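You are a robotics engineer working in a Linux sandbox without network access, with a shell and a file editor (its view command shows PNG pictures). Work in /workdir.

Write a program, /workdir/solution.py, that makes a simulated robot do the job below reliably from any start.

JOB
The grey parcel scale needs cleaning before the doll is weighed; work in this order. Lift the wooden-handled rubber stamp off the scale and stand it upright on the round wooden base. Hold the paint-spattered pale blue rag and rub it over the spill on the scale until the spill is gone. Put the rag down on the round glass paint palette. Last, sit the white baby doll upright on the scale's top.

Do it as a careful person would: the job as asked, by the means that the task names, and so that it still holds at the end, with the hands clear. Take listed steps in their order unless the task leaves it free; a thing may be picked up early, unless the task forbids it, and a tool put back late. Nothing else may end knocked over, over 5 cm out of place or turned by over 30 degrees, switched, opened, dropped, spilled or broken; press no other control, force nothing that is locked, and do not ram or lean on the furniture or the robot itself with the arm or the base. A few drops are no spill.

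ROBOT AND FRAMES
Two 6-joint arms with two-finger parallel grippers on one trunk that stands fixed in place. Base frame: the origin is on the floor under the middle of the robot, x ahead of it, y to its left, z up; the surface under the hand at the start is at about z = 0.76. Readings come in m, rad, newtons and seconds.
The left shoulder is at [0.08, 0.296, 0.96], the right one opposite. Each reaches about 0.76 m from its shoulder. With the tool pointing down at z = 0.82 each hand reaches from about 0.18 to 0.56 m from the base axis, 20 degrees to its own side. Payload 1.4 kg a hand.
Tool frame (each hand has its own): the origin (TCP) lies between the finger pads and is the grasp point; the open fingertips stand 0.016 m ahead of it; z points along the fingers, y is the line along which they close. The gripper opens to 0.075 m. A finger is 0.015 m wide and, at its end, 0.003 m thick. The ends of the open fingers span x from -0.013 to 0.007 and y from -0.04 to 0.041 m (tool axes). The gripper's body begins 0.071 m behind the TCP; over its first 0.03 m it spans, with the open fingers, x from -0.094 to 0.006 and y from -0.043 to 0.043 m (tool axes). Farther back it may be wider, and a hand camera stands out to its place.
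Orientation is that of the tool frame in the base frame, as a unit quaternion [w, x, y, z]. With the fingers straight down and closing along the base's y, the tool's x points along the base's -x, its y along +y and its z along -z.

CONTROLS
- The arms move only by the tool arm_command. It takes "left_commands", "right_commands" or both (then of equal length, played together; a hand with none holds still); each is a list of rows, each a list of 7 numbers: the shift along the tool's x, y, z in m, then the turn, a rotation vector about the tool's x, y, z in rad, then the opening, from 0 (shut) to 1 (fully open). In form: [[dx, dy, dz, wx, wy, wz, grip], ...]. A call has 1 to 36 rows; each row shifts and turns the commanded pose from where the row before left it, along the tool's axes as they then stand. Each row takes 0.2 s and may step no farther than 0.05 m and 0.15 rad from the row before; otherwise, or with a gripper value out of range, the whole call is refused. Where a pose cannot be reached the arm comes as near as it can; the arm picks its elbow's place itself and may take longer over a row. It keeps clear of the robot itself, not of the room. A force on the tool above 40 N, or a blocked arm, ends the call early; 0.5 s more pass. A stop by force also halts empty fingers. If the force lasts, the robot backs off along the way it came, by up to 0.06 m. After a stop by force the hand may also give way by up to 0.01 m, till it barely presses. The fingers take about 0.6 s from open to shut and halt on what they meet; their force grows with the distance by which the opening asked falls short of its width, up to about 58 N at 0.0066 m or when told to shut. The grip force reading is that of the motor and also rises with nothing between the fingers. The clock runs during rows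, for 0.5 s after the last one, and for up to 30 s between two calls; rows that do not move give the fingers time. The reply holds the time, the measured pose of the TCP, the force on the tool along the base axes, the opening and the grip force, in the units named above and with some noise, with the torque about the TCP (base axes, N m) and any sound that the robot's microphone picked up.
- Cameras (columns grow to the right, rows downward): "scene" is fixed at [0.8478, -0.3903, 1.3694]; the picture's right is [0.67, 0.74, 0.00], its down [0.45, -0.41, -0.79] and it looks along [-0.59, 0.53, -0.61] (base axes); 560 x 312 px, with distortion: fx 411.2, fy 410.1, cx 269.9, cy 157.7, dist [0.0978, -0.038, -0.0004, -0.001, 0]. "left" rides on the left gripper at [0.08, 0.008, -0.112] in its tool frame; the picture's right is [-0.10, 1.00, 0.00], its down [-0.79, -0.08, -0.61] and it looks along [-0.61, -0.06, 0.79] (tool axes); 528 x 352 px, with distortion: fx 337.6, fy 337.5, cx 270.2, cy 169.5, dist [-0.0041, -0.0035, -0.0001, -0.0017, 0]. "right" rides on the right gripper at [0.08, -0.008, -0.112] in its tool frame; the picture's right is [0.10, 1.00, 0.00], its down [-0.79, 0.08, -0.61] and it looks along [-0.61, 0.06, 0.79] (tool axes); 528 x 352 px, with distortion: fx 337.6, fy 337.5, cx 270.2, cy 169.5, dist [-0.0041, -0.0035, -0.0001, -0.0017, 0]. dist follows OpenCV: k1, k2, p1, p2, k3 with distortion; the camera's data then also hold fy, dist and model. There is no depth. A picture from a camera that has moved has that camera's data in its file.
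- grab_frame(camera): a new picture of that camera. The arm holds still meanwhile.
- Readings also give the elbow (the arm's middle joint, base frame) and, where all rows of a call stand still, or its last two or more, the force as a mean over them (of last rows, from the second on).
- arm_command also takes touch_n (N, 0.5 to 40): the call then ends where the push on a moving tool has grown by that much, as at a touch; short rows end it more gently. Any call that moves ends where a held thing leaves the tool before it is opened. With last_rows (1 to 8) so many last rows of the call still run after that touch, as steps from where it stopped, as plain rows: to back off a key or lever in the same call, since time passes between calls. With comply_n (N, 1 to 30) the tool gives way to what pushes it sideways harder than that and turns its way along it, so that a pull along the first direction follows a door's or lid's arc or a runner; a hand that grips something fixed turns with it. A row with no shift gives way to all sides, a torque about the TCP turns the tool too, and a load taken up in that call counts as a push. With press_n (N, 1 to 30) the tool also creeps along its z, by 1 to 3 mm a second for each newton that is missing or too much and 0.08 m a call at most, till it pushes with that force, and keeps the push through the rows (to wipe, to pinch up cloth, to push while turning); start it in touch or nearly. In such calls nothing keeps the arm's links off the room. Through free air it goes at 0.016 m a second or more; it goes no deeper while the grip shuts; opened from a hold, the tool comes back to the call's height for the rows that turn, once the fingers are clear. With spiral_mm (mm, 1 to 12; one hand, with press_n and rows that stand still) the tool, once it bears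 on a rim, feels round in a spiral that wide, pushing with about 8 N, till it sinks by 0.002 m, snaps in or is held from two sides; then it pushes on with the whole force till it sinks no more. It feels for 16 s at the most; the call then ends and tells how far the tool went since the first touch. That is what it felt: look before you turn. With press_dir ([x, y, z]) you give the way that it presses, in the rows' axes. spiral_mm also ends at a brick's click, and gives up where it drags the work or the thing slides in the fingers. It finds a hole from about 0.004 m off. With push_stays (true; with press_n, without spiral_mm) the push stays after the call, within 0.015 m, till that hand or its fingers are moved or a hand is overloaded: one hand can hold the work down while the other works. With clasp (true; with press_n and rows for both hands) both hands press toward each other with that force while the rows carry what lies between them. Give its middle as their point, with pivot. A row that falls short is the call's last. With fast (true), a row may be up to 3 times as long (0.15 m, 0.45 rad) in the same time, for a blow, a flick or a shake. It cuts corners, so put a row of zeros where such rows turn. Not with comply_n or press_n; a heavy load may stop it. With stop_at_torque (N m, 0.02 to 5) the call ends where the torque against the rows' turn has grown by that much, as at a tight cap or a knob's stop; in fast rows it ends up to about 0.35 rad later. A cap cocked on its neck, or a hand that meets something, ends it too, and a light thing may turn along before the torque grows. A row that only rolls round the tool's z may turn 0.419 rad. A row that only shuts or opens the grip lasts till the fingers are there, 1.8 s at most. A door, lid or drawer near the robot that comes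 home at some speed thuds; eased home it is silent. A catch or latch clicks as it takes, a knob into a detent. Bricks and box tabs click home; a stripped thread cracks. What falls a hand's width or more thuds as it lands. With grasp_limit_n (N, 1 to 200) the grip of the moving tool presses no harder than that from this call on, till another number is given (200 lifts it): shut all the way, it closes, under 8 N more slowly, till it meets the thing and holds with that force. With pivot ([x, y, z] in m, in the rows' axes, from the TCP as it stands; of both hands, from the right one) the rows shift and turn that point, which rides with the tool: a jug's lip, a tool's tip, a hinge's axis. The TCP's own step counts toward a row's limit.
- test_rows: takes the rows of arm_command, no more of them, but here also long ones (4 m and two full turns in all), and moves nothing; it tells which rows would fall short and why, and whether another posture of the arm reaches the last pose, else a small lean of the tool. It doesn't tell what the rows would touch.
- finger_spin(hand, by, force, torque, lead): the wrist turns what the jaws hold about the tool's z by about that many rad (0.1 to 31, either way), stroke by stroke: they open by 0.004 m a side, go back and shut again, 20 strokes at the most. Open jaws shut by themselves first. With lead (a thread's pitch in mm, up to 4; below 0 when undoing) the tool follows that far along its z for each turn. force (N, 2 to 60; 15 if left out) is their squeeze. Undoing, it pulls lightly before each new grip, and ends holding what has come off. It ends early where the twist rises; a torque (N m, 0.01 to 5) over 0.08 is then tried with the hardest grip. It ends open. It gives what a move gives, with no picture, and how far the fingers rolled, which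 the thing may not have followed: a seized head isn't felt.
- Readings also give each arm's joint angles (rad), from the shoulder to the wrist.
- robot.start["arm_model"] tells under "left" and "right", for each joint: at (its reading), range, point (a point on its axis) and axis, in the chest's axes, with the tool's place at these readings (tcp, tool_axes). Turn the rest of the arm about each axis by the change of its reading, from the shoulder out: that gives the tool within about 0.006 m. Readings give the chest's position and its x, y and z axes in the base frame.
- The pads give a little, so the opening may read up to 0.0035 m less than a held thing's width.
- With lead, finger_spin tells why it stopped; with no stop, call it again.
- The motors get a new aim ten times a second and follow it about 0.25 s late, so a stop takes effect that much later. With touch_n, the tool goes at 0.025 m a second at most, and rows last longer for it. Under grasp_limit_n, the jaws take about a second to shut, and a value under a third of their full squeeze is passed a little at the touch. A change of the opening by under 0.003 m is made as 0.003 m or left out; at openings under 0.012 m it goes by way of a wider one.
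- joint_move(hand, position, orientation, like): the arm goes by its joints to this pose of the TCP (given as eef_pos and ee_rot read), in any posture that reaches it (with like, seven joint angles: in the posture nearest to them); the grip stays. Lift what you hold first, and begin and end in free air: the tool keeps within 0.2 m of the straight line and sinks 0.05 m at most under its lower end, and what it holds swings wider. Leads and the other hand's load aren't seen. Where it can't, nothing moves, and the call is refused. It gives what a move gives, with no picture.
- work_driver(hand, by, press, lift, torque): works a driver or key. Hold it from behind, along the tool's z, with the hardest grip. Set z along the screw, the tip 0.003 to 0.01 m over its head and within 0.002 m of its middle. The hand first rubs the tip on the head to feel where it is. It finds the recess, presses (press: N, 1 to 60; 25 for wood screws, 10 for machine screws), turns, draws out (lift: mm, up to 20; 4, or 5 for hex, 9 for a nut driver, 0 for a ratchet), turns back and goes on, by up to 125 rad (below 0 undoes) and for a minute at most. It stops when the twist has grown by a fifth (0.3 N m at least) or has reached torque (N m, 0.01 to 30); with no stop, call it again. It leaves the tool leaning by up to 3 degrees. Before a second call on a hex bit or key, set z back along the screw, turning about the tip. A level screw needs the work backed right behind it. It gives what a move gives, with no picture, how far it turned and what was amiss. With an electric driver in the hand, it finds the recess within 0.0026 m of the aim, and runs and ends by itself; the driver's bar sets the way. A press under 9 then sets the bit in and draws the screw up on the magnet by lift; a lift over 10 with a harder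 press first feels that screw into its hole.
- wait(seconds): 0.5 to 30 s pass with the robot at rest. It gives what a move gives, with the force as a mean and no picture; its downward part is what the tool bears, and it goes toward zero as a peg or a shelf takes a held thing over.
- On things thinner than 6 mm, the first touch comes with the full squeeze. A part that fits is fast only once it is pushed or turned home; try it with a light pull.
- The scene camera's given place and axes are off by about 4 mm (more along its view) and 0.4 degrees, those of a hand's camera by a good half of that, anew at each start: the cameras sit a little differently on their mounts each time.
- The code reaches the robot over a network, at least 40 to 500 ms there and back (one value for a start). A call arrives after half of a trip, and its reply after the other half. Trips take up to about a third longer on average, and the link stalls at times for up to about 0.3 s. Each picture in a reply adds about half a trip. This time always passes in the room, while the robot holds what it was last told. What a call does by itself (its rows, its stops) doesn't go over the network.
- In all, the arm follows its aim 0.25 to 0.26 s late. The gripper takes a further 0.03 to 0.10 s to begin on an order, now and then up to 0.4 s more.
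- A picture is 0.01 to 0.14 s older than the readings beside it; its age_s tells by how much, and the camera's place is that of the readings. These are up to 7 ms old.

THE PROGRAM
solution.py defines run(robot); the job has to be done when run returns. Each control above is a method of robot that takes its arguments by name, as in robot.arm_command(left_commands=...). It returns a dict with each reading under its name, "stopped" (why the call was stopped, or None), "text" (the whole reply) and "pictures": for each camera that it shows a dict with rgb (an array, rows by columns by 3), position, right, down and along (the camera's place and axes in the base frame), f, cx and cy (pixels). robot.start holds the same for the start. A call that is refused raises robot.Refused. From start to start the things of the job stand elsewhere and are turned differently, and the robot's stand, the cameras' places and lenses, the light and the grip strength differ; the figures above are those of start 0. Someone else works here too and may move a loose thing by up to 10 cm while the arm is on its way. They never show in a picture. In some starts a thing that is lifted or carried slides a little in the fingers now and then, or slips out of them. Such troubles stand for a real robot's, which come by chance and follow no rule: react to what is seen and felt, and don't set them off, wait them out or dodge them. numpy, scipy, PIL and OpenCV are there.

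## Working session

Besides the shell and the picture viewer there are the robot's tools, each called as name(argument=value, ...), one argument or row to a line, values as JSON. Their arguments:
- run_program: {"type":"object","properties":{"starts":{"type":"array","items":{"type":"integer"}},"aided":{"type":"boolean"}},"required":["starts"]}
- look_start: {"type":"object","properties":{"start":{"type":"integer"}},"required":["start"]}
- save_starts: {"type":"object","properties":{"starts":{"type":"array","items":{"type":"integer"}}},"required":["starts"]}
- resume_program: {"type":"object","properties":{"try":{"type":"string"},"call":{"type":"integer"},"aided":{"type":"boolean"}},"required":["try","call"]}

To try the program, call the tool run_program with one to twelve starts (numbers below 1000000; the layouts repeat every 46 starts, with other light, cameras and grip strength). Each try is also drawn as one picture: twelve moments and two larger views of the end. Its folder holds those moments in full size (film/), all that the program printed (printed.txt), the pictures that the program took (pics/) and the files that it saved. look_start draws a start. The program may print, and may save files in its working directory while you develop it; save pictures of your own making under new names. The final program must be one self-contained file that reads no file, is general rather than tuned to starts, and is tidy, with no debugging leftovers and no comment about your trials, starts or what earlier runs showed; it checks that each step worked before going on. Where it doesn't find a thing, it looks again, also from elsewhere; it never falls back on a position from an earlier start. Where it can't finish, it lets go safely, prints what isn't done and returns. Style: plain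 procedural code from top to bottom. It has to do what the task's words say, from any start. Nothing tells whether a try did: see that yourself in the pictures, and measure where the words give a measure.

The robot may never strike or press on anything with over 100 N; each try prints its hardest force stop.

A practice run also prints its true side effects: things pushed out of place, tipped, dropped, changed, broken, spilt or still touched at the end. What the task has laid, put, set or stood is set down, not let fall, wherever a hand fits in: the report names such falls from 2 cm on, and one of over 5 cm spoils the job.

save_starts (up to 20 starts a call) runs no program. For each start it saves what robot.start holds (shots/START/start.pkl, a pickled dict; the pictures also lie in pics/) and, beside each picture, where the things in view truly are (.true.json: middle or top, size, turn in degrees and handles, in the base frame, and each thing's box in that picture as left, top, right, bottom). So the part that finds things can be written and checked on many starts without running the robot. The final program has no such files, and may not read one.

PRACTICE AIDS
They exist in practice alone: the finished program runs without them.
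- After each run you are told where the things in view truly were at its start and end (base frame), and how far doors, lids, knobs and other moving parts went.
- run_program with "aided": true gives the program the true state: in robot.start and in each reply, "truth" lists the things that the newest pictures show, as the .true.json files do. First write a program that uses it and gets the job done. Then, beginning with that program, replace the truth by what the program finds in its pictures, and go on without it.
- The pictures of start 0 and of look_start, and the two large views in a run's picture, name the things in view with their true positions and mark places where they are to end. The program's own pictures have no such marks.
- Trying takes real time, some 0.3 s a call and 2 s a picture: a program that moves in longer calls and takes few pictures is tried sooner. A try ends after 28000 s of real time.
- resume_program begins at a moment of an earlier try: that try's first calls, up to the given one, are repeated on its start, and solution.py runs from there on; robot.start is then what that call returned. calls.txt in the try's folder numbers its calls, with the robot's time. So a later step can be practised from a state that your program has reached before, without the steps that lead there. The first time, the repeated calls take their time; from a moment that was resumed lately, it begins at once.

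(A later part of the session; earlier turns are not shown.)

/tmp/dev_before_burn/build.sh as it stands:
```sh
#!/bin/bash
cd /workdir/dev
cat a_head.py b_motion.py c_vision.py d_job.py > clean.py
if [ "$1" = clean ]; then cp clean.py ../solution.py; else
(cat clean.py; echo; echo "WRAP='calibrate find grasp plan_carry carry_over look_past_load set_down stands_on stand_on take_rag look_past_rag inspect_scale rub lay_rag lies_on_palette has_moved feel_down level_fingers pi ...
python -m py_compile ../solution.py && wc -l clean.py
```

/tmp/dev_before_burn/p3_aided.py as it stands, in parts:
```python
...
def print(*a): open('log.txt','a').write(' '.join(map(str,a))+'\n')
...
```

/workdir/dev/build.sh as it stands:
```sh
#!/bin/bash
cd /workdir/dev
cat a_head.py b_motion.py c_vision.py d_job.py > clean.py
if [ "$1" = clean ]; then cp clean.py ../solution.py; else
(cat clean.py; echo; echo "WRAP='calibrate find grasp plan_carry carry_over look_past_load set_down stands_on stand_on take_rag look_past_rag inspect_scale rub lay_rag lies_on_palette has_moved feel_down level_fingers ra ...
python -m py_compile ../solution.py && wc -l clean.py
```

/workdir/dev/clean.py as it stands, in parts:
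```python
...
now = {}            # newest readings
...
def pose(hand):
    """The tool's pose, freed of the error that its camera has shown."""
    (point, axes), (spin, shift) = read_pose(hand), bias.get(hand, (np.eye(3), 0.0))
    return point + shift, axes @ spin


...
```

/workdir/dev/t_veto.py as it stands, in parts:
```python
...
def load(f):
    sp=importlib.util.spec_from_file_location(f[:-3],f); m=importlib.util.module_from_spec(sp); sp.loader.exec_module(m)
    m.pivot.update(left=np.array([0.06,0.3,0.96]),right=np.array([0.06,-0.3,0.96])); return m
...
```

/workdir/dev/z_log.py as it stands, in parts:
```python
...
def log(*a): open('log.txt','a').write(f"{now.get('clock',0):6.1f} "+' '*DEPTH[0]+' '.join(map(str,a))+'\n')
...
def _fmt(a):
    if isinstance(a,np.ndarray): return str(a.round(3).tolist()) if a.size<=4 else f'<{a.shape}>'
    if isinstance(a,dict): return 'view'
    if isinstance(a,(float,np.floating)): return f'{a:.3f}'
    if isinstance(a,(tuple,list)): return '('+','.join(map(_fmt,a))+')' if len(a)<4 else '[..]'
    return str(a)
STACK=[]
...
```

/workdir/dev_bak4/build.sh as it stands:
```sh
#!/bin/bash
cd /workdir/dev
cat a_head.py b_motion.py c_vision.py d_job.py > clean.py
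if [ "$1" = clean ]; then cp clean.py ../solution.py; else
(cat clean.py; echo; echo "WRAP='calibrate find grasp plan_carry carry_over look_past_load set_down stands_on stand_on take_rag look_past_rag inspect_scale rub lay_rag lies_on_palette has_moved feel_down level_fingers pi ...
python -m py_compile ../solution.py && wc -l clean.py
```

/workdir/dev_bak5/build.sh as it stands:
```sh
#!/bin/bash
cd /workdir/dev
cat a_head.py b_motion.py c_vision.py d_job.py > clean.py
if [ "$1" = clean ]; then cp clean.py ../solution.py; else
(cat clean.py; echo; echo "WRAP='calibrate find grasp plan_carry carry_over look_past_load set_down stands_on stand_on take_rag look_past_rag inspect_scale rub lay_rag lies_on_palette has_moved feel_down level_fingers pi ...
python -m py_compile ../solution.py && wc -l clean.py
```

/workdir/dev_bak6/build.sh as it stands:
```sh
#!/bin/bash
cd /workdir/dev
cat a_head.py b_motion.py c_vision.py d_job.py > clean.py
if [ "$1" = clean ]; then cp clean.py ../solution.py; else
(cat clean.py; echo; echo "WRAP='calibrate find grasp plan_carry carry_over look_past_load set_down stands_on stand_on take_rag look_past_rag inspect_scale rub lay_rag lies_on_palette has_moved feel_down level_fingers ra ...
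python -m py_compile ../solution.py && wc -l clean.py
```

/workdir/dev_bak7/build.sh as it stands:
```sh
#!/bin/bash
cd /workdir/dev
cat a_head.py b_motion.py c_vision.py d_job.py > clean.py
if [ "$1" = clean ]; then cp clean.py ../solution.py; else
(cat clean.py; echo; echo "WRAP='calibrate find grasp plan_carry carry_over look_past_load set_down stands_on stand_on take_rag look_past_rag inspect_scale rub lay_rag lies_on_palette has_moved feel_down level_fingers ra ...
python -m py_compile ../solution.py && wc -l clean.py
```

View /workdir/dev/m2.png

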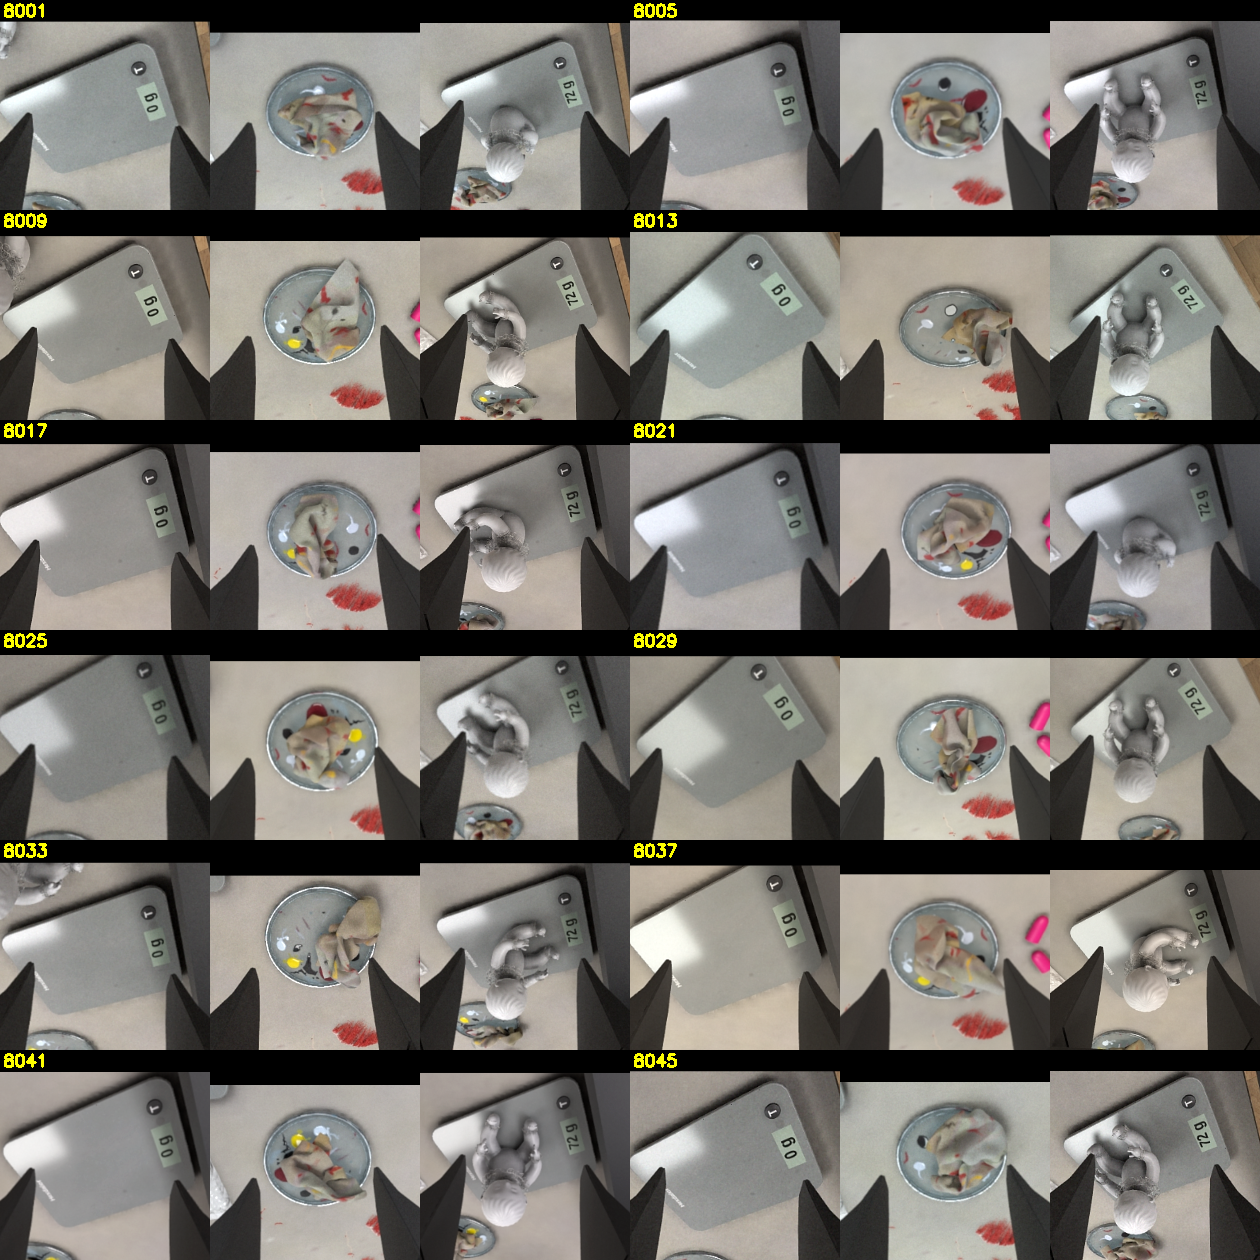

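View /workdir/runs/067_start8009/film.png

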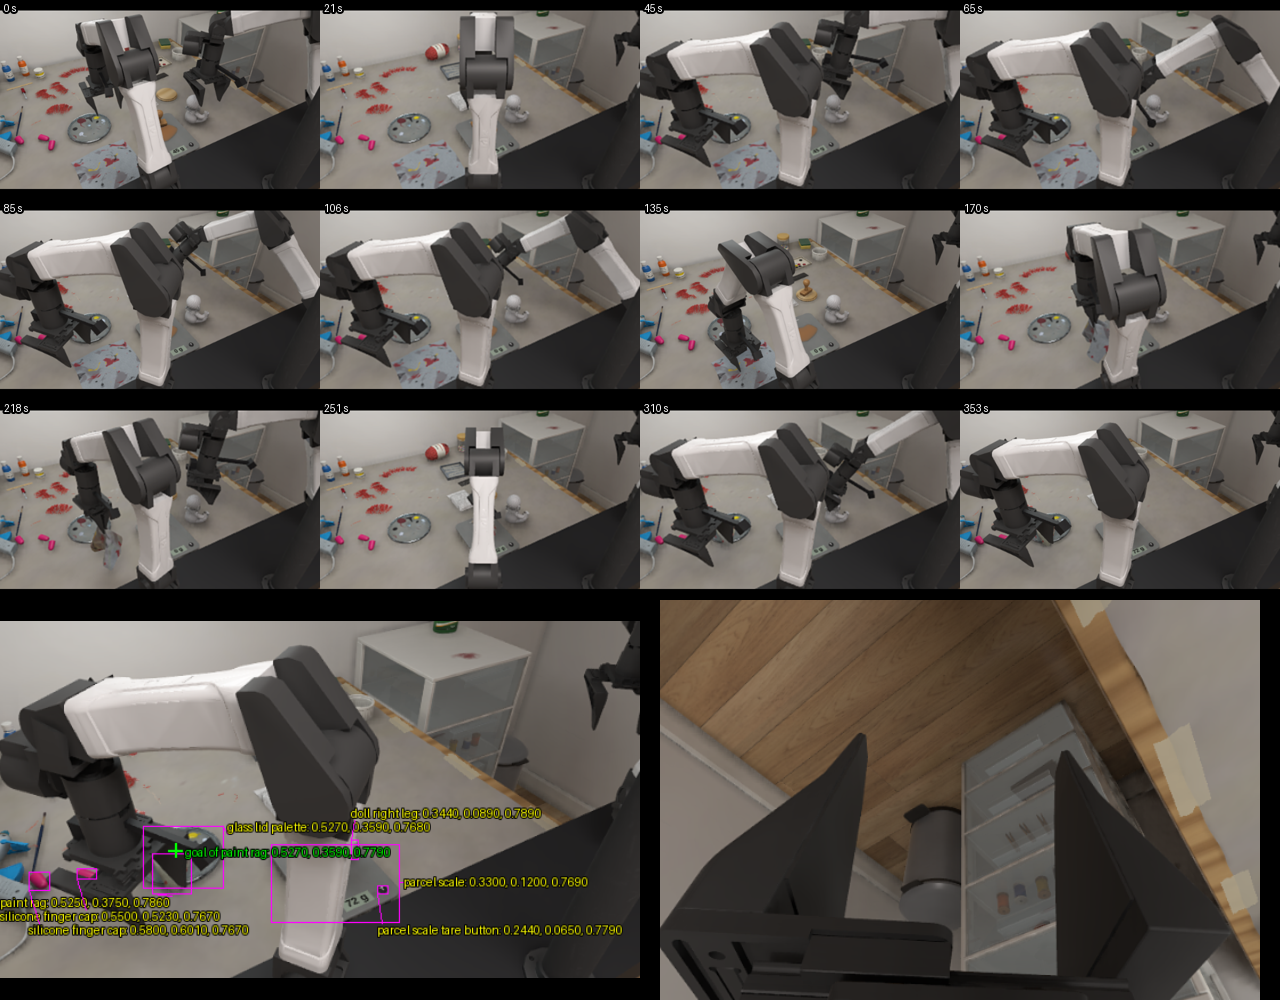

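View /workdir/runs/067_start8013/film.png

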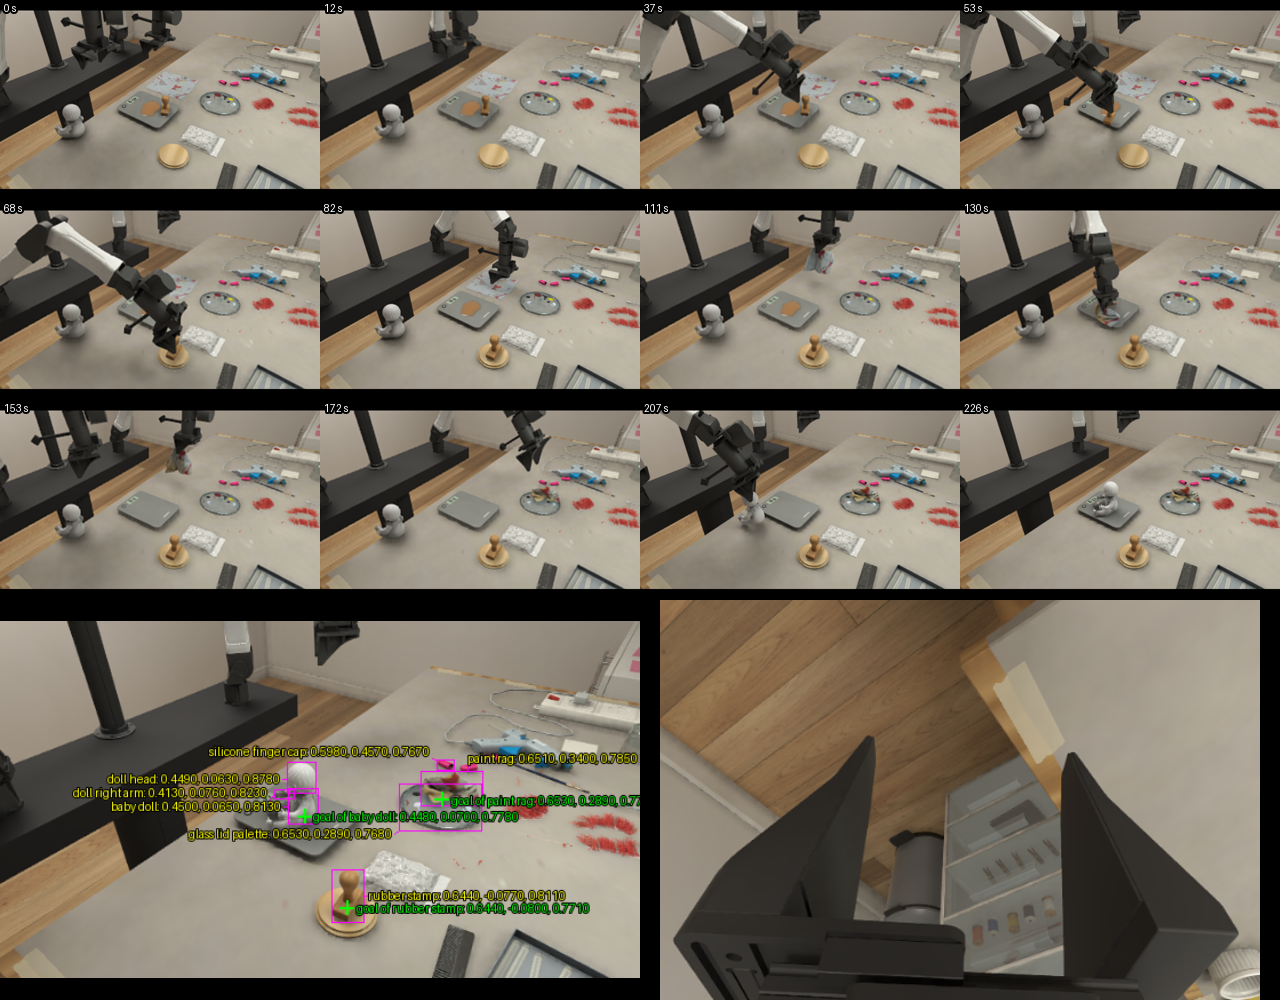

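```bash
cd /workdir/dev; ls ../runs/067_start8013 ../runs/067_start8013/film | head -40; cat > f_head.py <<'E'

_tr=_track; ANG=[None]
def _track(r):
    _tr(r)
    h=LAST.get(('doll head',False))
    if h is not None:
        key=str({k:v for k,v in h.items() if k not in('name','box','size','handles','centre')})
        if key!=ANG[0]: ANG[0]=key; log('HEAD',h['centre'],key,_fmt(pose('right')[0]) if 'right_ee_rot' in now else '',now.get('right_opening'))
    if STACK and 'lay_rag' in STACK and ('paint rag',False) in LAST:
        g=LAST['paint rag',False]; log('RAG',(1e3*(np.array(g['centre'])-LAST['glass lid palette',False]['centre'])).round(),'tcp',(1e3*(pose('left')[0]-LAST['glass lid palette',False]['centre'])).round(),now['left_opening'])
E
./build.sh f_head.py
```

```text
../runs/067_start8013:
calls.txt
film
film.png
pics
printed.txt
solution.py

../runs/067_start8013/film:
00_0s.png
01_12s.png
02_37s.png
03_53s.png
04_68s.png
05_82s.png
06_111s.png
07_130s.png
08_153s.png
09_172s.png
10_207s.png
11_226s.png
1249 clean.py
```

run_program(
  starts=[8013,8033,7024],
  aided=true,
)

```text
start 8013: the program ran to its end; ended at 231 s after 198 calls; force stops 0; side effects: none; picture: runs/068_start8013/film.png
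truly, at the start (base frame, m): rubber stamp middle [0.504, 0.086, 0.817], turned -64.0 degrees; display base top [0.644, -0.08, 0.771], turned -72.0 degrees; paint rag middle [0.403, 0.308, 0.761], its own corners [[0.293, 0.401, 0.761], [0.308, 0.204, 0.761], [0.506, 0.218, 0.761], [0.491, 0.415, 0.761]], 100% lying open; glass lid palette middle [0.653, 0.289, 0.768], turned 15.0 degrees; baby doll middle [0.304, -0.191, 0.795], turned 98.0 degrees; parcel scale pan top [0.448, 0.07, 0.778], turned -90.0 degrees; doll head middle [0.302, -0.191, 0.86], turned to -0.0 degrees (shut 0.0, open 90.0); doll right arm middle [0.281, -0.159, 0.805], turned to -0.0 degrees (shut 0.0, open 60.0); parcel scale tare button middle [0.344, 0.015, 0.779], slid to -0.0 (shut 0.0, open 0.002); doll right leg middle [0.27, -0.17, 0.771], turned to 0.0 degrees (shut 0.0, open 80.0); doll left arm middle [0.29, -0.228, 0.805], turned to -0.0 degrees (shut 0.0, open 60.0); parcel scale middle [0.43, 0.07, 0.769], turned -90.0 degrees; doll left leg middle [0.277, -0.22, 0.771], turned to -0.0 degrees (shut 0.0, open 80.0); silicone finger cap middle [0.598, 0.457, 0.767], turned 161.0 degrees; display base middle [0.644, -0.08, 0.766], turned -72.0 degrees; silicone finger cap middle [0.65, 0.473, 0.767], turned -137.0 degrees
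truly, at the end (base frame, m): rubber stamp middle [0.641, -0.076, 0.811], turned -84.0 degrees; display base top [0.644, -0.08, 0.771], turned -72.0 degrees; paint rag middle [0.662, 0.309, 0.787], its own corners [[0.621, 0.311, 0.775], [0.664, 0.26, 0.776], [0.702, 0.296, 0.774], [0.734, 0.35, 0.761]], 25% lying open; glass lid palette middle [0.653, 0.289, 0.768], turned 15.0 degrees; baby doll middle [0.448, 0.075, 0.813], turned 103.0 degrees; parcel scale pan top [0.448, 0.07, 0.778], turned -90.0 degrees; doll right arm middle [0.422, 0.105, 0.823], turned to -0.0 degrees (shut 0.0, open 60.0); silicone finger cap middle [0.598, 0.457, 0.767], turned 161.0 degrees; doll right leg middle [0.412, 0.093, 0.789], turned to -0.0 degrees (shut 0.0, open 80.0); doll head middle [0.446, 0.075, 0.878], turned to -0.0 degrees (shut 0.0, open 90.0)
truly, parts that move: doll head turns from 0 (shut) to 90 (open) degrees: -0 at the start, -0 to -0 on the way, -0 at the end; doll right arm turns from 0 (shut) to 60 (open) degrees: -0 at the start, -0 to -0 on the way, -0 at the end; parcel scale tare button slides from 0 (shut) to 2 (open) mm: -0 at the start, -0 to -0 on the way, -0 at the end; doll right leg turns from 0 (shut) to 80 (open) degrees: 0 at the start, 0 to 0 on the way, -0 at the end; doll left arm turns from 0 (shut) to 60 (open) degrees: -0 at the start, -0 to -0 on the way, -0 at the end; doll left leg turns from 0 (shut) to 80 (open) degrees: -0 at the start, -0 to -0 on the way, 0 at the end; glue gun trigger turns from 0 (shut) to 17 (open) degrees: -0 at the start, -0 to -0 on the way, -0 at the end
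Done: find the things
Done: stand the stamp on the wooden base
Done: wipe the spill off the scale
Done: put the rag on the palette
Done: sit the doll on the scale

start 8033: the program ran to its end; ended at 227 s after 185 calls; force stops 0; side effects: none; picture: runs/068_start8033/film.png
truly, at the start (base frame, m): rubber stamp middle [0.35, 0.156, 0.817], turned 78.0 degrees; display base top [0.489, -0.112, 0.771], turned 79.0 degrees; paint rag middle [0.253, 0.408, 0.761], its own corners [[0.143, 0.501, 0.761], [0.158, 0.304, 0.761], [0.356, 0.318, 0.761], [0.341, 0.515, 0.761]], 100% lying open; glass lid palette middle [0.451, 0.383, 0.768], turned -85.0 degrees; baby doll middle [0.317, 0.0, 0.795], turned 82.0 degrees; parcel scale pan top [0.298, 0.17, 0.778], turned -90.0 degrees; doll head middle [0.315, 0.0, 0.86], turned to 0.0 degrees (shut 0.0, open 90.0); doll left arm middle [0.294, -0.032, 0.805], turned to -0.0 degrees (shut 0.0, open 60.0); doll right arm middle [0.304, 0.037, 0.805], turned to -0.0 degrees (shut 0.0, open 60.0); doll left leg middle [0.283, -0.021, 0.771], turned to 0.0 degrees (shut 0.0, open 80.0); doll right leg middle [0.29, 0.03, 0.771], turned to 0.0 degrees (shut 0.0, open 80.0); parcel scale tare button middle [0.194, 0.115, 0.779], slid to -0.0 (shut 0.0, open 0.002); parcel scale middle [0.28, 0.17, 0.769], turned -90.0 degrees; silicone finger cap middle [0.448, 0.557, 0.767], turned 161.0 degrees; display base middle [0.489, -0.112, 0.766], turned 79.0 degrees; moss bag middle [0.529, 0.14, 0.77]
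truly, at the end (base frame, m): rubber stamp middle [0.491, -0.119, 0.811], turned 61.0 degrees; display base top [0.489, -0.112, 0.771], turned 80.0 degrees; paint rag middle [0.441, 0.391, 0.784], its own corners [[0.507, 0.419, 0.771], [0.358, 0.374, 0.77], [0.422, 0.387, 0.775], [0.522, 0.38, 0.773]], 29% lying open; glass lid palette middle [0.451, 0.383, 0.768], turned -85.0 degrees; baby doll middle [0.305, 0.178, 0.813], turned 96.0 degrees; parcel scale pan top [0.298, 0.17, 0.778], turned -90.0 degrees; doll right arm middle [0.283, 0.21, 0.823], turned to -0.0 degrees (shut 0.0, open 60.0); doll head middle [0.303, 0.177, 0.878], turned to 0.0 degrees (shut 0.0, open 90.0); silicone finger cap middle [0.448, 0.557, 0.767], turned 161.0 degrees; parcel scale middle [0.28, 0.17, 0.769], turned -90.0 degrees; doll left arm middle [0.29, 0.141, 0.823], turned to -0.0 degrees (shut 0.0, open 60.0); doll left leg middle [0.276, 0.149, 0.789], turned to 0.0 degrees (shut 0.0, open 80.0); silicone finger cap middle [0.5, 0.573, 0.767], turned -137.0 degrees; parcel scale tare button middle [0.194, 0.115, 0.779], slid to -0.0 (shut 0.0, open 0.002); silicone finger cap middle [0.53, 0.651, 0.767], turned -161.0 degrees
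truly, parts that move: doll head turns from 0 (shut) to 90 (open) degrees: 0 at the start, 0 to 0 on the way, 0 at the end; doll left arm turns from 0 (shut) to 60 (open) degrees: -0 at the start, -0 to -0 on the way, -0 at the end; doll right arm turns from 0 (shut) to 60 (open) degrees: -0 at the start, -0 to -0 on the way, -0 at the end; doll left leg turns from 0 (shut) to 80 (open) degrees: 0 at the start, 0 to 0 on the way, 0 at the end; doll right leg turns from 0 (shut) to 80 (open) degrees: 0 at the start, 0 to 0 on the way, 0 at the end; parcel scale tare button slides from 0 (shut) to 2 (open) mm: -0 at the start, -0 to -0 on the way, -0 at the end; glue gun trigger turns from 0 (shut) to 17 (open) degrees: -0 at the start, -0 to -0 on the way, -0 at the end
Done: find the things
Done: stand the stamp on the wooden base
Done: wipe the spill off the scale
Done: put the rag on the palette
Done: sit the doll on the scale

start 7024: the program ran to its end; ended at 209 s after 174 calls; force stops 0; side effects: none; picture: runs/068_start7024/film.png
truly, at the start (base frame, m): rubber stamp middle [0.336, 0.119, 0.817], turned -158.0 degrees; display base top [0.528, -0.129, 0.771], turned -176.0 degrees; paint rag middle [0.253, 0.358, 0.761], its own corners [[0.143, 0.451, 0.761], [0.158, 0.254, 0.761], [0.356, 0.268, 0.761], [0.341, 0.465, 0.761]], 100% lying open; glass lid palette middle [0.481, 0.348, 0.768], turned -87.0 degrees; baby doll middle [0.269, -0.058, 0.795], turned 172.0 degrees; parcel scale pan top [0.298, 0.12, 0.778], turned -90.0 degrees; doll head middle [0.269, -0.06, 0.86], turned to 0.0 degrees (shut 0.0, open 90.0); doll right arm middle [0.232, -0.071, 0.805], turned to -0.0 degrees (shut 0.0, open 60.0); doll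 left arm middle [0.301, -0.081, 0.805], turned to -0.0 degrees (shut 0.0, open 60.0); doll right leg middle [0.239, -0.085, 0.771], turned to -0.0 degrees (shut 0.0, open 80.0); doll left leg middle [0.29, -0.092, 0.771], turned to -0.0 degrees (shut 0.0, open 80.0); parcel scale middle [0.28, 0.12, 0.769], turned -90.0 degrees; moss bag middle [0.529, 0.09, 0.77]; display base middle [0.528, -0.129, 0.766], turned -176.0 degrees; silicone finger cap middle [0.448, 0.507, 0.767], turned 161.0 degrees; glue trimming middle [0.602, 0.188, 0.761], its own corners [[0.588, 0.2, 0.761], [0.603, 0.182, 0.761], [0.614, 0.18, 0.761], [0.616, 0.187, 0.761]], 100% lying open
truly, at the end (base frame, m): rubber stamp middle [0.533, -0.133, 0.811], turned 165.0 degrees; display base top [0.528, -0.129, 0.771], turned -176.0 degrees; paint rag middle [0.478, 0.349, 0.784], its own corners [[0.455, 0.394, 0.773], [0.452, 0.302, 0.773], [0.536, 0.369, 0.772], [0.525, 0.428, 0.763]], 33% lying open; glass lid palette middle [0.481, 0.348, 0.768], turned -87.0 degrees; baby doll middle [0.297, 0.117, 0.813], turned -175.0 degrees; silicone finger cap middle [0.448, 0.507, 0.767], turned 161.0 degrees; doll head middle [0.297, 0.115, 0.878], turned to -0.0 degrees (shut 0.0, open 90.0); silicone finger cap middle [0.5, 0.523, 0.767], turned -137.0 degrees; doll right arm middle [0.264, 0.096, 0.823], turned to -0.0 degrees (shut 0.0, open 60.0); parcel scale middle [0.28, 0.12, 0.769], turned -90.0 degrees; doll left arm middle [0.333, 0.102, 0.823], turned to -0.0 degrees (shut 0.0, open 60.0); silicone finger cap middle [0.53, 0.601, 0.767], turned -161.0 degrees; doll right leg middle [0.274, 0.084, 0.789], turned to 0.0 degrees (shut 0.0, open 80.0); doll left leg middle [0.325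, 0.089, 0.789], turned to 0.0 degrees (shut 0.0, open 80.0); glue gun trigger middle [0.563, 0.649, 0.777], turned to -0.0 degrees (shut 0.0, open 17.0)
truly, parts that move: doll head turns from 0 (shut) to 90 (open) degrees: 0 at the start, 0 to 0 on the way, -0 at the end; doll right arm turns from 0 (shut) to 60 (open) degrees: -0 at the start, -0 to -0 on the way, -0 at the end; doll left arm turns from 0 (shut) to 60 (open) degrees: -0 at the start, -0 to -0 on the way, -0 at the end; doll right leg turns from 0 (shut) to 80 (open) degrees: -0 at the start, -0 to -0 on the way, 0 at the end; doll left leg turns from 0 (shut) to 80 (open) degrees: -0 at the start, -0 to -0 on the way, 0 at the end; glue gun trigger turns from 0 (shut) to 17 (open) degrees: -0 at the start, -0 to -0 on the way, -0 at the end; parcel scale tare button slides from 0 (shut) to 2 (open) mm: -0 at the start, -0 to -0 on the way, -0 at the end
Done: find the things
Done: stand the stamp on the wooden base
Done: wipe the spill off the scale
Done: put the rag on the palette
Done: sit the doll on the scale
```

```bash
cd /workdir/runs; for s in 8013 8033 7024; do echo "== $s"; grep -E "RAG" 068_start$s/log.txt | cut -c1-120; done; awk '$1>180' 068_start8013/log.txt | cut -c1-200 | head -60; ls 067_start8013/pics | tail -28 | grep png | tr '\n' ' '
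```

```text
== 8013
 157.9   RAG [-249.  107.  146.] tcp [-242.   17.  173.] 0.0025
 159.3   RAG [-246.  103.  146.] tcp [-256.  102.  207.] 0.0025
 159.3  RAG [  9.   2. 126.] tcp [-256.  102.  207.] 0.0025
 161.8  RAG [16.  1. 90.] tcp [ -8.   0. 187.] 0.0025
 162.8  RAG [14.  2. 83.] tcp [ -1.   3. 151.] 0.0025
 163.8   RAG [13.  2. 82.] tcp [ -3.   2. 145.] 0.0025
 163.8  RAG [10.  3. 19.] tcp [ -3.   2. 145.] 0.0025
 166.1  RAG [10.  3. 19.] tcp [-2.  1. 44.] 0.0025
 167.0  RAG [11. 19. 19.] tcp [-2.  4. 42.] 0.0025
 168.6  RAG [ 9. 20. 19.] tcp [ 1.  2. 45.] 0.0749
 170.0   RAG [ 9. 20. 19.] tcp [-52.   4.  83.] 0.0749
 171.4   RAG [ 9. 20. 19.] tcp [-56.   4. 174.] 0.0749
 172.8   RAG [ 9. 20. 19.] tcp [-185.    5.  210.] 0.0749
== 8033
 165.3   RAG [-176.   81.  136.] tcp [-197.   35.  176.] 0.0022
 167.5   RAG [-176.   81.  136.] tcp [-180.   67.  208.] 0.0022
 167.5  RAG [ -3.   2. 108.] tcp [-180.   67.  208.] 0.0022
 169.8  RAG [ 0.  0. 78.] tcp [ -9.  -7. 179.] 0.0022
 170.6   RAG [ 1. -1. 78.] tcp [ -8.  -4. 148.] 0.0022
 170.6  RAG [-6.  0. 17.] tcp [ -8.  -4. 148.] 0.0022
 173.2  RAG [-8.  8. 16.] tcp [-10.  -4.  42.] 0.0022
 174.5  RAG [-10.   8.  16.] tcp [-9. -4. 39.] 0.0751
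 175.9   RAG [-10.   8.  16.] tcp [-14.  -4. 101.] 0.0751
 177.1   RAG [-10.   8.  16.] tcp [-15.  -5. 176.] 0.0751
 178.1   RAG [-10.   8.  16.] tcp [-83. -20. 217.] 0.0751
== 7024
 147.9   RAG [-177.   91.  142.] tcp [-204.   10.  177.] 0.0023
 149.0   RAG [-176.   90.  142.] tcp [-172.   82.  208.] 0.0023
 149.0  RAG [ 10.   4. 113.] tcp [-172.   82.  208.] 0.0023
 151.2  RAG [ 0.  2. 71.] tcp [ 15.   1. 178.] 0.0023
 152.0  RAG [ 3.  4. 77.] tcp [  7.  -5. 137.] 0.0023
 152.8   RAG [ 3.  4. 77.] tcp [  9.  -4. 143.] 0.0023
 152.8  RAG [ 3.  4. 20.] tcp [  9.  -4. 143.] 0.0023
 155.1  RAG [ 0.  4. 16.] tcp [12. -2. 56.] 0.0023
 156.0  RAG [-1.  3. 15.] tcp [ 8. -2. 38.] 0.0023
 157.6  RAG [-3.  1. 16.] tcp [ 8. -2. 39.] 0.075
 159.0   RAG [-3.  1. 16.] tcp [  6.  -4. 100.] 0.075
 160.2   RAG [-3.  1. 16.] tcp [  7.  -2. 184.] 0.075
 161.3   RAG [-3.  1. 16.] tcp [-91. -11. 207.] 0.075
 181.5   spot doll #30 right [0.305, -0.201, 0.852, 0.0] r [0.68] other None shift [0 0 0] err [  3 -10  -8] 0.6s
 181.5  < find view 
 181.5  > plan_carry right doll scale
 181.5  < plan_carry (0.593,<(3, 3)>) tcp [0.238, -0.225, 0.976] op 0.0748 0.0 Fz -0.1
 181.5  > grasp right doll <(3, 3)>
 184.4   spot doll #31 right [0.31, -0.196, 0.856, 0.0] r [0.68] other 0.42 shift [5 5 4] err [ 8 -5 -4] 0.6s
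 186.6   spot doll #32 right [0.304, -0.197, 0.858, 0.0] r [0.77] other 0.14 shift [-6 -1  2] err [ 2 -6 -2] 0.7s
 188.2   spot doll #33 right [0.305, -0.197, 0.858, -0.0] r [0.8] other None shift [1 0 0] err [ 3 -6 -2] 0.7s
 191.3   spot doll #34 right [0.315, -0.19, 0.857, 0.0] r [0.6] other 0.48 shift [10  7 -1] err [13  1 -3] 0.8s
 195.5   MISS doll #35 right  r [0] other 0.45 shift None err None 0.9s
 195.5   MISS doll #36 right  r [0] other 0.43 shift None err None 0.8s
 195.5   HEAD [0.302, -0.191, 0.86] {'moves': 'turns', 'axis': [0.0, 0.0, 1.0], 'pivot': [0.302, -0.191, 0.76], 'now': 0.0, 'shut_open': [0.0, 90.0]} [0.314, -0.19, 0.854] 0.0748
 199.2  < grasp True tcp [0.315, -0.19, 0.854] op 0.0511 26.8 Fz 0.8 rubber stamp:[0.641, -0.076, 0.811] tilt 0 baby doll:[0.304, -0.191, 0.796] tilt 0
 199.2  > carry_over right scale 0.593 [0.01, 0.011, 0.003]
 199.2   HEAD [0.298, -0.192, 0.9] {'moves': 'turns', 'axis': [0.01, 0.01, 1.0], 'pivot': [0.296, -0.193, 0.8], 'now': 0.0, 'shut_open': [0.0, 90.0]} [0.315, -0.19, 0.854] 0.0511
 200.6   HEAD [0.3, -0.191, 0.906] {'moves': 'turns', 'axis': [0.0, 0.0, 1.0], 'pivot': [0.3, -0.191, 0.806], 'now': 0.0, 'shut_open': [0.0, 90.0]} [0.311, -0.191, 0.894] 0.0512
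 201.4   > look_past_load right scale 0.593 0.900
 201.4    HEAD [0.364, -0.09, 0.91] {'moves': 'turns', 'axis': [-0.01, 0.0, 1.0], 'pivot': [0.365, -0.09, 0.81], 'now': 0.0, 'shut_open': [0.0, 90.0]} [0.313, -0.19, 0.901] 0.0511
 203.6    spot scale #37 right [0.428, 0.062, 0.784, -0.013] r [0.86] other 0.0 shift [-1 -2  6] err [-2 -8 15] 0.4s
 203.6    > has_moved scale
 203.6     spot scale #38 scene [0.429, 0.064, 0.778, 0.0] r [0.76] other 0.28 shift [0 1 0] err [-1 -6  9] 0.4s
 203.6    < has_moved False 
 203.6   < look_past_load True tcp [0.378, -0.089, 0.905] op 0.0512 26.7 Fz -1.0
 203.6   HEAD [0.449, 0.069, 0.906] {'moves': 'turns', 'axis': [-0.01, 0.02, 1.0], 'pivot': [0.449, 0.067, 0.806], 'now': 0.0, 'shut_open': [0.0, 90.0]} [0.378, -0.089, 0.905] 0.0512
 207.4   HEAD [0.445, 0.072, 0.905] {'moves': 'turns', 'axis': [0.0, 0.02, 1.0], 'pivot': [0.446, 0.07, 0.805], 'now': 0.0, 'shut_open': [0.0, 90.0]} [0.459, 0.074, 0.903] 0.0512
 208.2   HEAD [0.44, 0.069, 0.892] {'moves': 'turns', 'axis': [0.02, 0.03, 1.0], 'pivot': [0.438, 0.066, 0.792], 'now': 0.0, 'shut_open': [0.0, 90.0]} [0.456, 0.078, 0.903] 0.0512
 209.0   HEAD [0.441, 0.071, 0.898] {'moves': 'turns', 'axis': [0.01, 0.02, 1.0], 'pivot': [0.441, 0.069, 0.798], 'now': 0.0, 'shut_open': [0.0, 90.0]} [0.45, 0.075, 0.889] 0.0512
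 209.8   HEAD [0.442, 0.072, 0.9] {'moves': 'turns', 'axis': [0.0, 0.02, 1.0], 'pivot': [0.442, 0.07, 0.8], 'now': 0.0, 'shut_open': [0.0, 90.0]} [0.452, 0.077, 0.895] 0.0512
 210.6   > has_moved scale
 210.6    spot scale #39 scene [0.43, 0.065, 0.778, 0.002] r [0.62] other 0.17 shift [ 0  1 -1] err [ 0 -5  9] 0.4s
 210.6   < has_moved False 
 210.6  < carry_over True tcp [0.453, 0.078, 0.897] op 0.0512 26.6 Fz -0.9 rubber stamp:[0.641, -0.076, 0.811] tilt 0 baby doll:[0.444, 0.071, 0.835] tilt 1
 210.6  > set_down right
 210.6   > feel_down right 0.840
 210.6    HEAD [0.442, 0.072, 0.894] {'moves': 'turns', 'axis': [0.0, 0.02, 1.0], 'pivot': [0.442, 0.071, 0.794], 'now': 0.0, 'shut_open': [0.0, 90.0]} [0.453, 0.078, 0.897] 0.0512
 211.9    HEAD [0.442, 0.072, 0.893] {'moves': 'turns', 'axis': [0.0, 0.01, 1.0], 'pivot': [0.442, 0.071, 0.793], 'now': 0.0, 'shut_open': [0.0, 90.0]} [0.453, 0.078, 0.892] 0.0512
 212.7    HEAD [0.443, 0.073, 0.892] {'moves': 'turns', 'axis': [-0.01, 0.01, 1.0], 'pivot': [0.444, 0.072, 0.792], 'now': 0.0, 'shut_open': [0.0, 90.0]} [0.453, 0.078, 0.891] 0.0512
 213.5    HEAD [0.442, 0.073, 0.89] {'moves': 'turns', 'axis': [-0.01, 0.01, 1.0], 'pivot': [0.443, 0.072, 0.79], 'now': 0.0, 'shut_open': [0.0, 90.0]} [0.454, 0.079, 0.89] 0.0512
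 214.3    HEAD [0.442, 0.073, 0.887] {'moves': 'turns', 'axis': [-0.01, 0.01, 1.0], 'pivot': [0.443, 0.072, 0.787], 'now': 0.0, 'shut_open': [0.0, 90.0]} [0.453, 0.079, 0.888] 0.0512
 215.1    HEAD [0.443, 0.074, 0.886] {'moves': 'turns', 'axis': [-0.01, 0.01, 1.0], 'pivot': [0.444, 0.073, 0.786], 'now': 0.0, 'shut_open': [0.0, 90.0]} [0.453, 0.079, 0.885] 0.0512
 215.9    HEAD [0.443, 0.074, 0.882] {'moves': 'turns', 'axis': [-0.01, 0.0, 1.0], 'pivot': [0.444, 0.073, 0.782], 'now': 0.0, 'shut_open': [0.0, 90.0]} [0.453, 0.08, 0.884] 0.0512
 216.6    HEAD [0.442, 0.073, 0.88] {'moves': 'turns', 'axis': [-0.01, 0.0, 1.0], 'pivot': [0.443, 0.073, 0.78], 'now': 0.0, 'shut_open': [0.0, 90.0]} [0.453, 0.08, 0.88] 0.0512
 217.4    HEAD [0.443, 0.074, 0.88] {'moves': 'turns', 'axis': [-0.02, 0.0, 1.0], 'pivot': [0.445, 0.074, 0.78], 'now': 0.0, 'shut_open': [0.0, 90.0]} [0.453, 0.079, 0.878] 0.0512
 218.2    HEAD [0.444, 0.075, 0.879] {'moves': 'turns', 'axis': [-0.02, 0.0, 1.0], 'pivot': [0.446, 0.075, 0.779], 'now': 0.0, 'shut_open': [0.0, 90.0]} [0.454, 0.08, 0.878] 0.0512
 219.0    HEAD [0.445, 0.076, 0.879] {'moves': 'turns', 'axis': [-0.01, 0.01, 1.0], 'pivot': [0.446, 0.075, 0.779], 'now': -0.0, 'shut_open': [0.0, 90.0]} [0.454, 0.081, 0.877] 0.0512
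 219.8    HEAD [0.447, 0.078, 0.878] {'moves': 'turns', 'axis': [0.0, 0.02, 1.0], 'pivot': [0.446, 0.076, 0.778], 'now': -0.0, 'shut_open': [0.0, 90.0]} [0.455, 0.082, 0.877] 0.0512
 221.4   < feel_down True tcp [0.458, 0.084, 0.876] op 0.0511 26.5 Fz 3.2
 221.4   HEAD [0.447, 0.078, 0.878] {'moves': 'turns', 'axis': [0.01, 0.02, 1.0], 'pivot': [0.446, 0.076, 0.778], 'now': -0.0, 'shut_open': [0.0, 90.0]} [0.458, 0.084, 0.876] 0.0511
 222.2   HEAD [0.446, 0.075, 0.878] {'moves': 'turns', 'axis': [0.0, 0.0, 1.0], 'pivot': [0.446, 0.075, 0.778], 'now': -0.0, 'shut_open': [0.0, 90.0]} [0.458, 0.084, 0.877] 0.0511
 224.5  < set_down None tcp [0.428, 0.056, 0.93] op 0.075 0.1 Fz 0.8 rubber stamp:[0.641, -0.076, 0.811] tilt 0 baby doll:[0.448, 0.075, 0.813] tilt 0
 224.5  > stands_on right doll scale 0.035
 224.5   > find scale right
 226.7    spot scale #40 right [0.429, 0.064, 0.779, -0.001] r [0.72] other 0.2 shift [0 1 1] err [-1 -6 10] 0.5s
 226.7   < find view 
 226.7   spot doll #40 right [0.448, 0.072, 0.877, 0.0] r [0.78] other 0.44 shift [-10 -13   1] err [ 2 -3 -1] 0.4s
 226.7  < stands_on True tcp [0.325, -0.04, 0.979] op 0.075 0.1 Fz -2.2
 226.7 < stand_on True tcp [0.325, -0.04, 0.979] op 0.075 0.1 Fz -2.2
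 231.3 END
161_left.png 164_right.png 168_right.png 173_right.png 175_right.png 178_right.png 182_right.png 185_right.png 188_right.png 190_right.png 197_right.png 198_scene.png 204_scene.png 215_right.png 
```

```bash
cd /workdir/runs/067_start8013/pics; python - <<'E'
import cv2,numpy as np,json
fs=['173_right','175_right','178_right','182_right','185_right','188_right','190_right','197_right']
t=[]
for f in fs:
    im=cv2.imread(f+'.png'); im=np.clip(im*max(1,200/np.percentile(im,97)),0,255).astype(np.uint8); im=cv2.resize(im,(400,267)); cv2.putText(im,f,(3,16),0,0.55,(0,255,255),2); t.append(im)
    print(f,np.round(json.load(open(f+'.json'))['position'],3))
def sc(f,p):
    c=json.load(open(f+'.json')); im=cv2.imread(f+'.png'); d=np.array(p)-c['position']; z=d@c['along']
    u,v=c['cx']+c['f']*(d@c['right'])/z,c['cy']+c['f']*(d@c['down'])/z; s=4
    o=cv2.warpAffine(im,np.array([[s,0,200-s*u],[0,s,133-s*v]]),(400,267),flags=cv2.INTER_CUBIC); cv2.putText(o,f,(3,16),0,0.55,(0,255,255),2); return o
import glob
first=sorted(glob.glob('*scene.png'))[1][:-4]
t+=[sc(first,(0.304,-0.19,0.82)),sc('198_scene',(0.37,-0.09,0.85)),sc('204_scene',(0.45,0.07,0.85))]
t.append(cv2.resize(cv2.imread('215_right.png'),(400,267)))
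cv2.imwrite('/workdir/dev/m1.png',np.vstack([np.hstack(t[i:i+3]) for i in range(0,12,3)]))
E
```

```text
173_right [ 0.171 -0.316  0.981]
175_right [ 0.19  -0.296  0.95 ]
178_right [ 0.2   -0.285  0.944]
182_right [ 0.189 -0.293  0.95 ]
185_right [ 0.221 -0.269  0.902]
188_right [ 0.21  -0.274  0.906]
190_right [ 0.212 -0.274  0.909]
197_right [ 0.279 -0.155  0.956]
```

View /workdir/dev/m1.png

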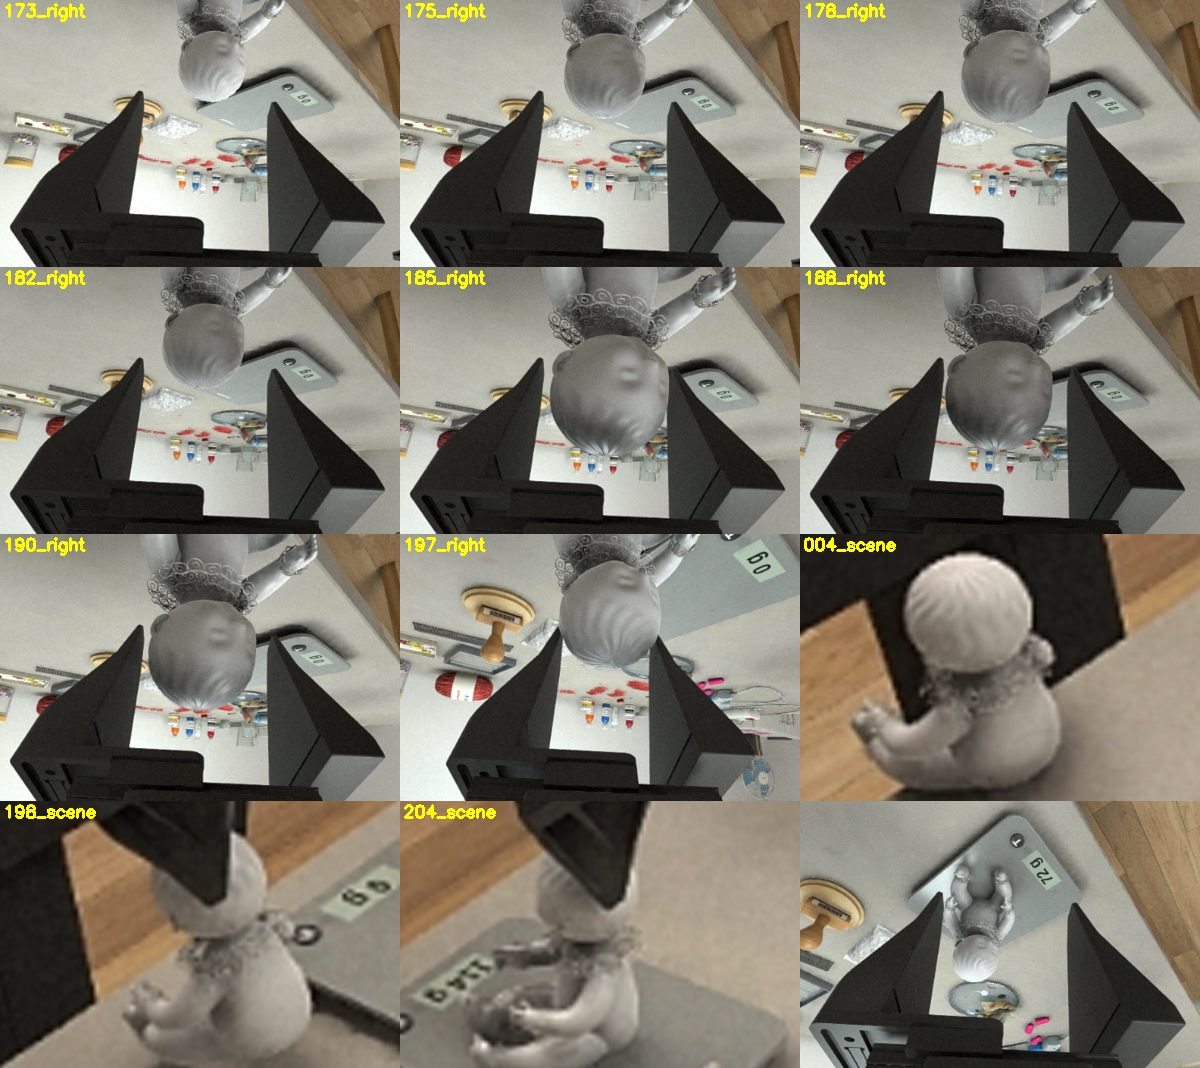

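```bash
cd /workdir/dev; cat t_false2.py | head -40; ls ../runs/*/shots.pkl | wc -l; ls ../runs/*/shots.pkl | cut -d/ -f3 | cut -d_ -f1 | uniq -c | tr '\n' ' '; cat lib0.py | head -30; nproc
```

```text
# every search picture x every thing: what does the search accept, and how good does it rate it?
from off import *
import os
part=int(sys.argv[1]); out=[]
RUNS=sorted(os.path.basename(d) for d in glob.glob('/workdir/runs/056_*'))[part::2]
ORDER=dict(scale=[],palette=['scale'],base=['scale','palette'],rag=['scale','palette','base'],doll=['scale','palette'],stamp=['scale','palette','base'])
def spatter(v,p):
    cells=p[:3]+(grid(np.zeros(3),0.09,CELL)@turn([0,0,p[3]]).T); px=project(v,cells); cl=sample(v['clear'],px)>0.9; c=sample(v['colour'],px)[cl]
    return (float((c[:,2]<-0.15).mean()),float(likeness('rag',c).mean())) if len(c) else (0,0)
for run in RUNS:
    S=shots(run); T={n:true(S[-1],n) for n in TN}
    for i,s in enumerate(S):
        if 'search' not in s: continue
        for name in list(TN)+['scale0']:
            raw=name=='scale0'; name=name.rstrip('0')
            if name in('palette','base','stamp') or (raw and s['cam']=='right'): continue
            if s['cam']=='left' and name in('base','stamp','doll') or s['cam']=='right' and name in('rag','palette'): continue
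            v=view_of(dict(s,bias={}) if raw else s); known={k:x for k,x in things.items() if k in ORDER[name]}; things.clear(); things.update(known)
            p=locate(v,name,s['search'],0.27,False)
            if p is not None:
                out.append((run,i,s['cam']+'-raw'*raw,name,p,float(flat(p[:3]-T[name])),float(rating(v,name,p)),spatter(v,p) if name=='rag' else None))
pickle.dump(out,open(f'false{part}.pkl','wb'))
217
      1 003       1 004       2 006       2 007       6 008      12 009       2 010      10 011       6 012      10 013      12 014       6 015       1 016       1 017       1 018       1 019       1 020       1 021       1 022       1 023       6 024       5 025       6 026       8 027       6 028      12 029      12 030       8 033       1 035       6 045      12 046       1 047       1 048       1 049       6 050       4 051       1 055      10 056       6 057       3 058       1 060       1 061       1 062       1 063       1 064       8 065       8 066       3 068 import time, pickle
import numpy as np
from scipy.spatial.transform import Rotation as Rot
S={}
def rv(v): return Rot.from_rotvec(v).as_matrix()
def tool(yaw,lean): return rv([0,0,yaw])@rv([0,-lean,0])@np.diag([-1.,1,-1])
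def note(r):
    S['r']={**S.get('r',{}),**r}; return r
def pose(h):
    r=S['r']; w,x,y,z=r[h+'_ee_rot']
    return np.array(r[h+'_eef_pos']),Rot.from_quat([x,y,z,w]).as_matrix()
def rows_to(p0,R0,p,R,g,step=0.03,turn=0.12):
    w=Rot.from_matrix(R0.T@R).as_rotvec()
    n=int(max(1,np.ceil(np.linalg.norm(p-p0)/step),np.ceil(np.linalg.norm(w)/turn)))
    return [[*((R0@rv(w*i/n)).T@(p-p0)/n),*(w/n),g] for i in range(n)]
def send(h,rows,**k):
    for i in range(0,len(rows),36):
        r=note(S['robot'].arm_command(**{h+'_commands':[[float(a) for a in x] for x in rows[i:i+36]]},**k))
        if r['stopped']: print('   stopped:',r['stopped']); break
    return r
def go(h,p,R=None,g=None,step=0.03,fix=0,**k):
    if g is not None: S[h]=g
    p0,R0=pose(h); R=R0 if R is None else R; p=np.array(p,float)
    r=send(h,rows_to(p0,R0,p,R,S[h],step),**k)
    for i in range(fix):
        p0,R0=pose(h)
        if np.linalg.norm(p0-p)<0.0015: break
        r=send(h,rows_to(p0,R0,p,R,S[h],step))
    return r
def rep(h,n=''):
2
```

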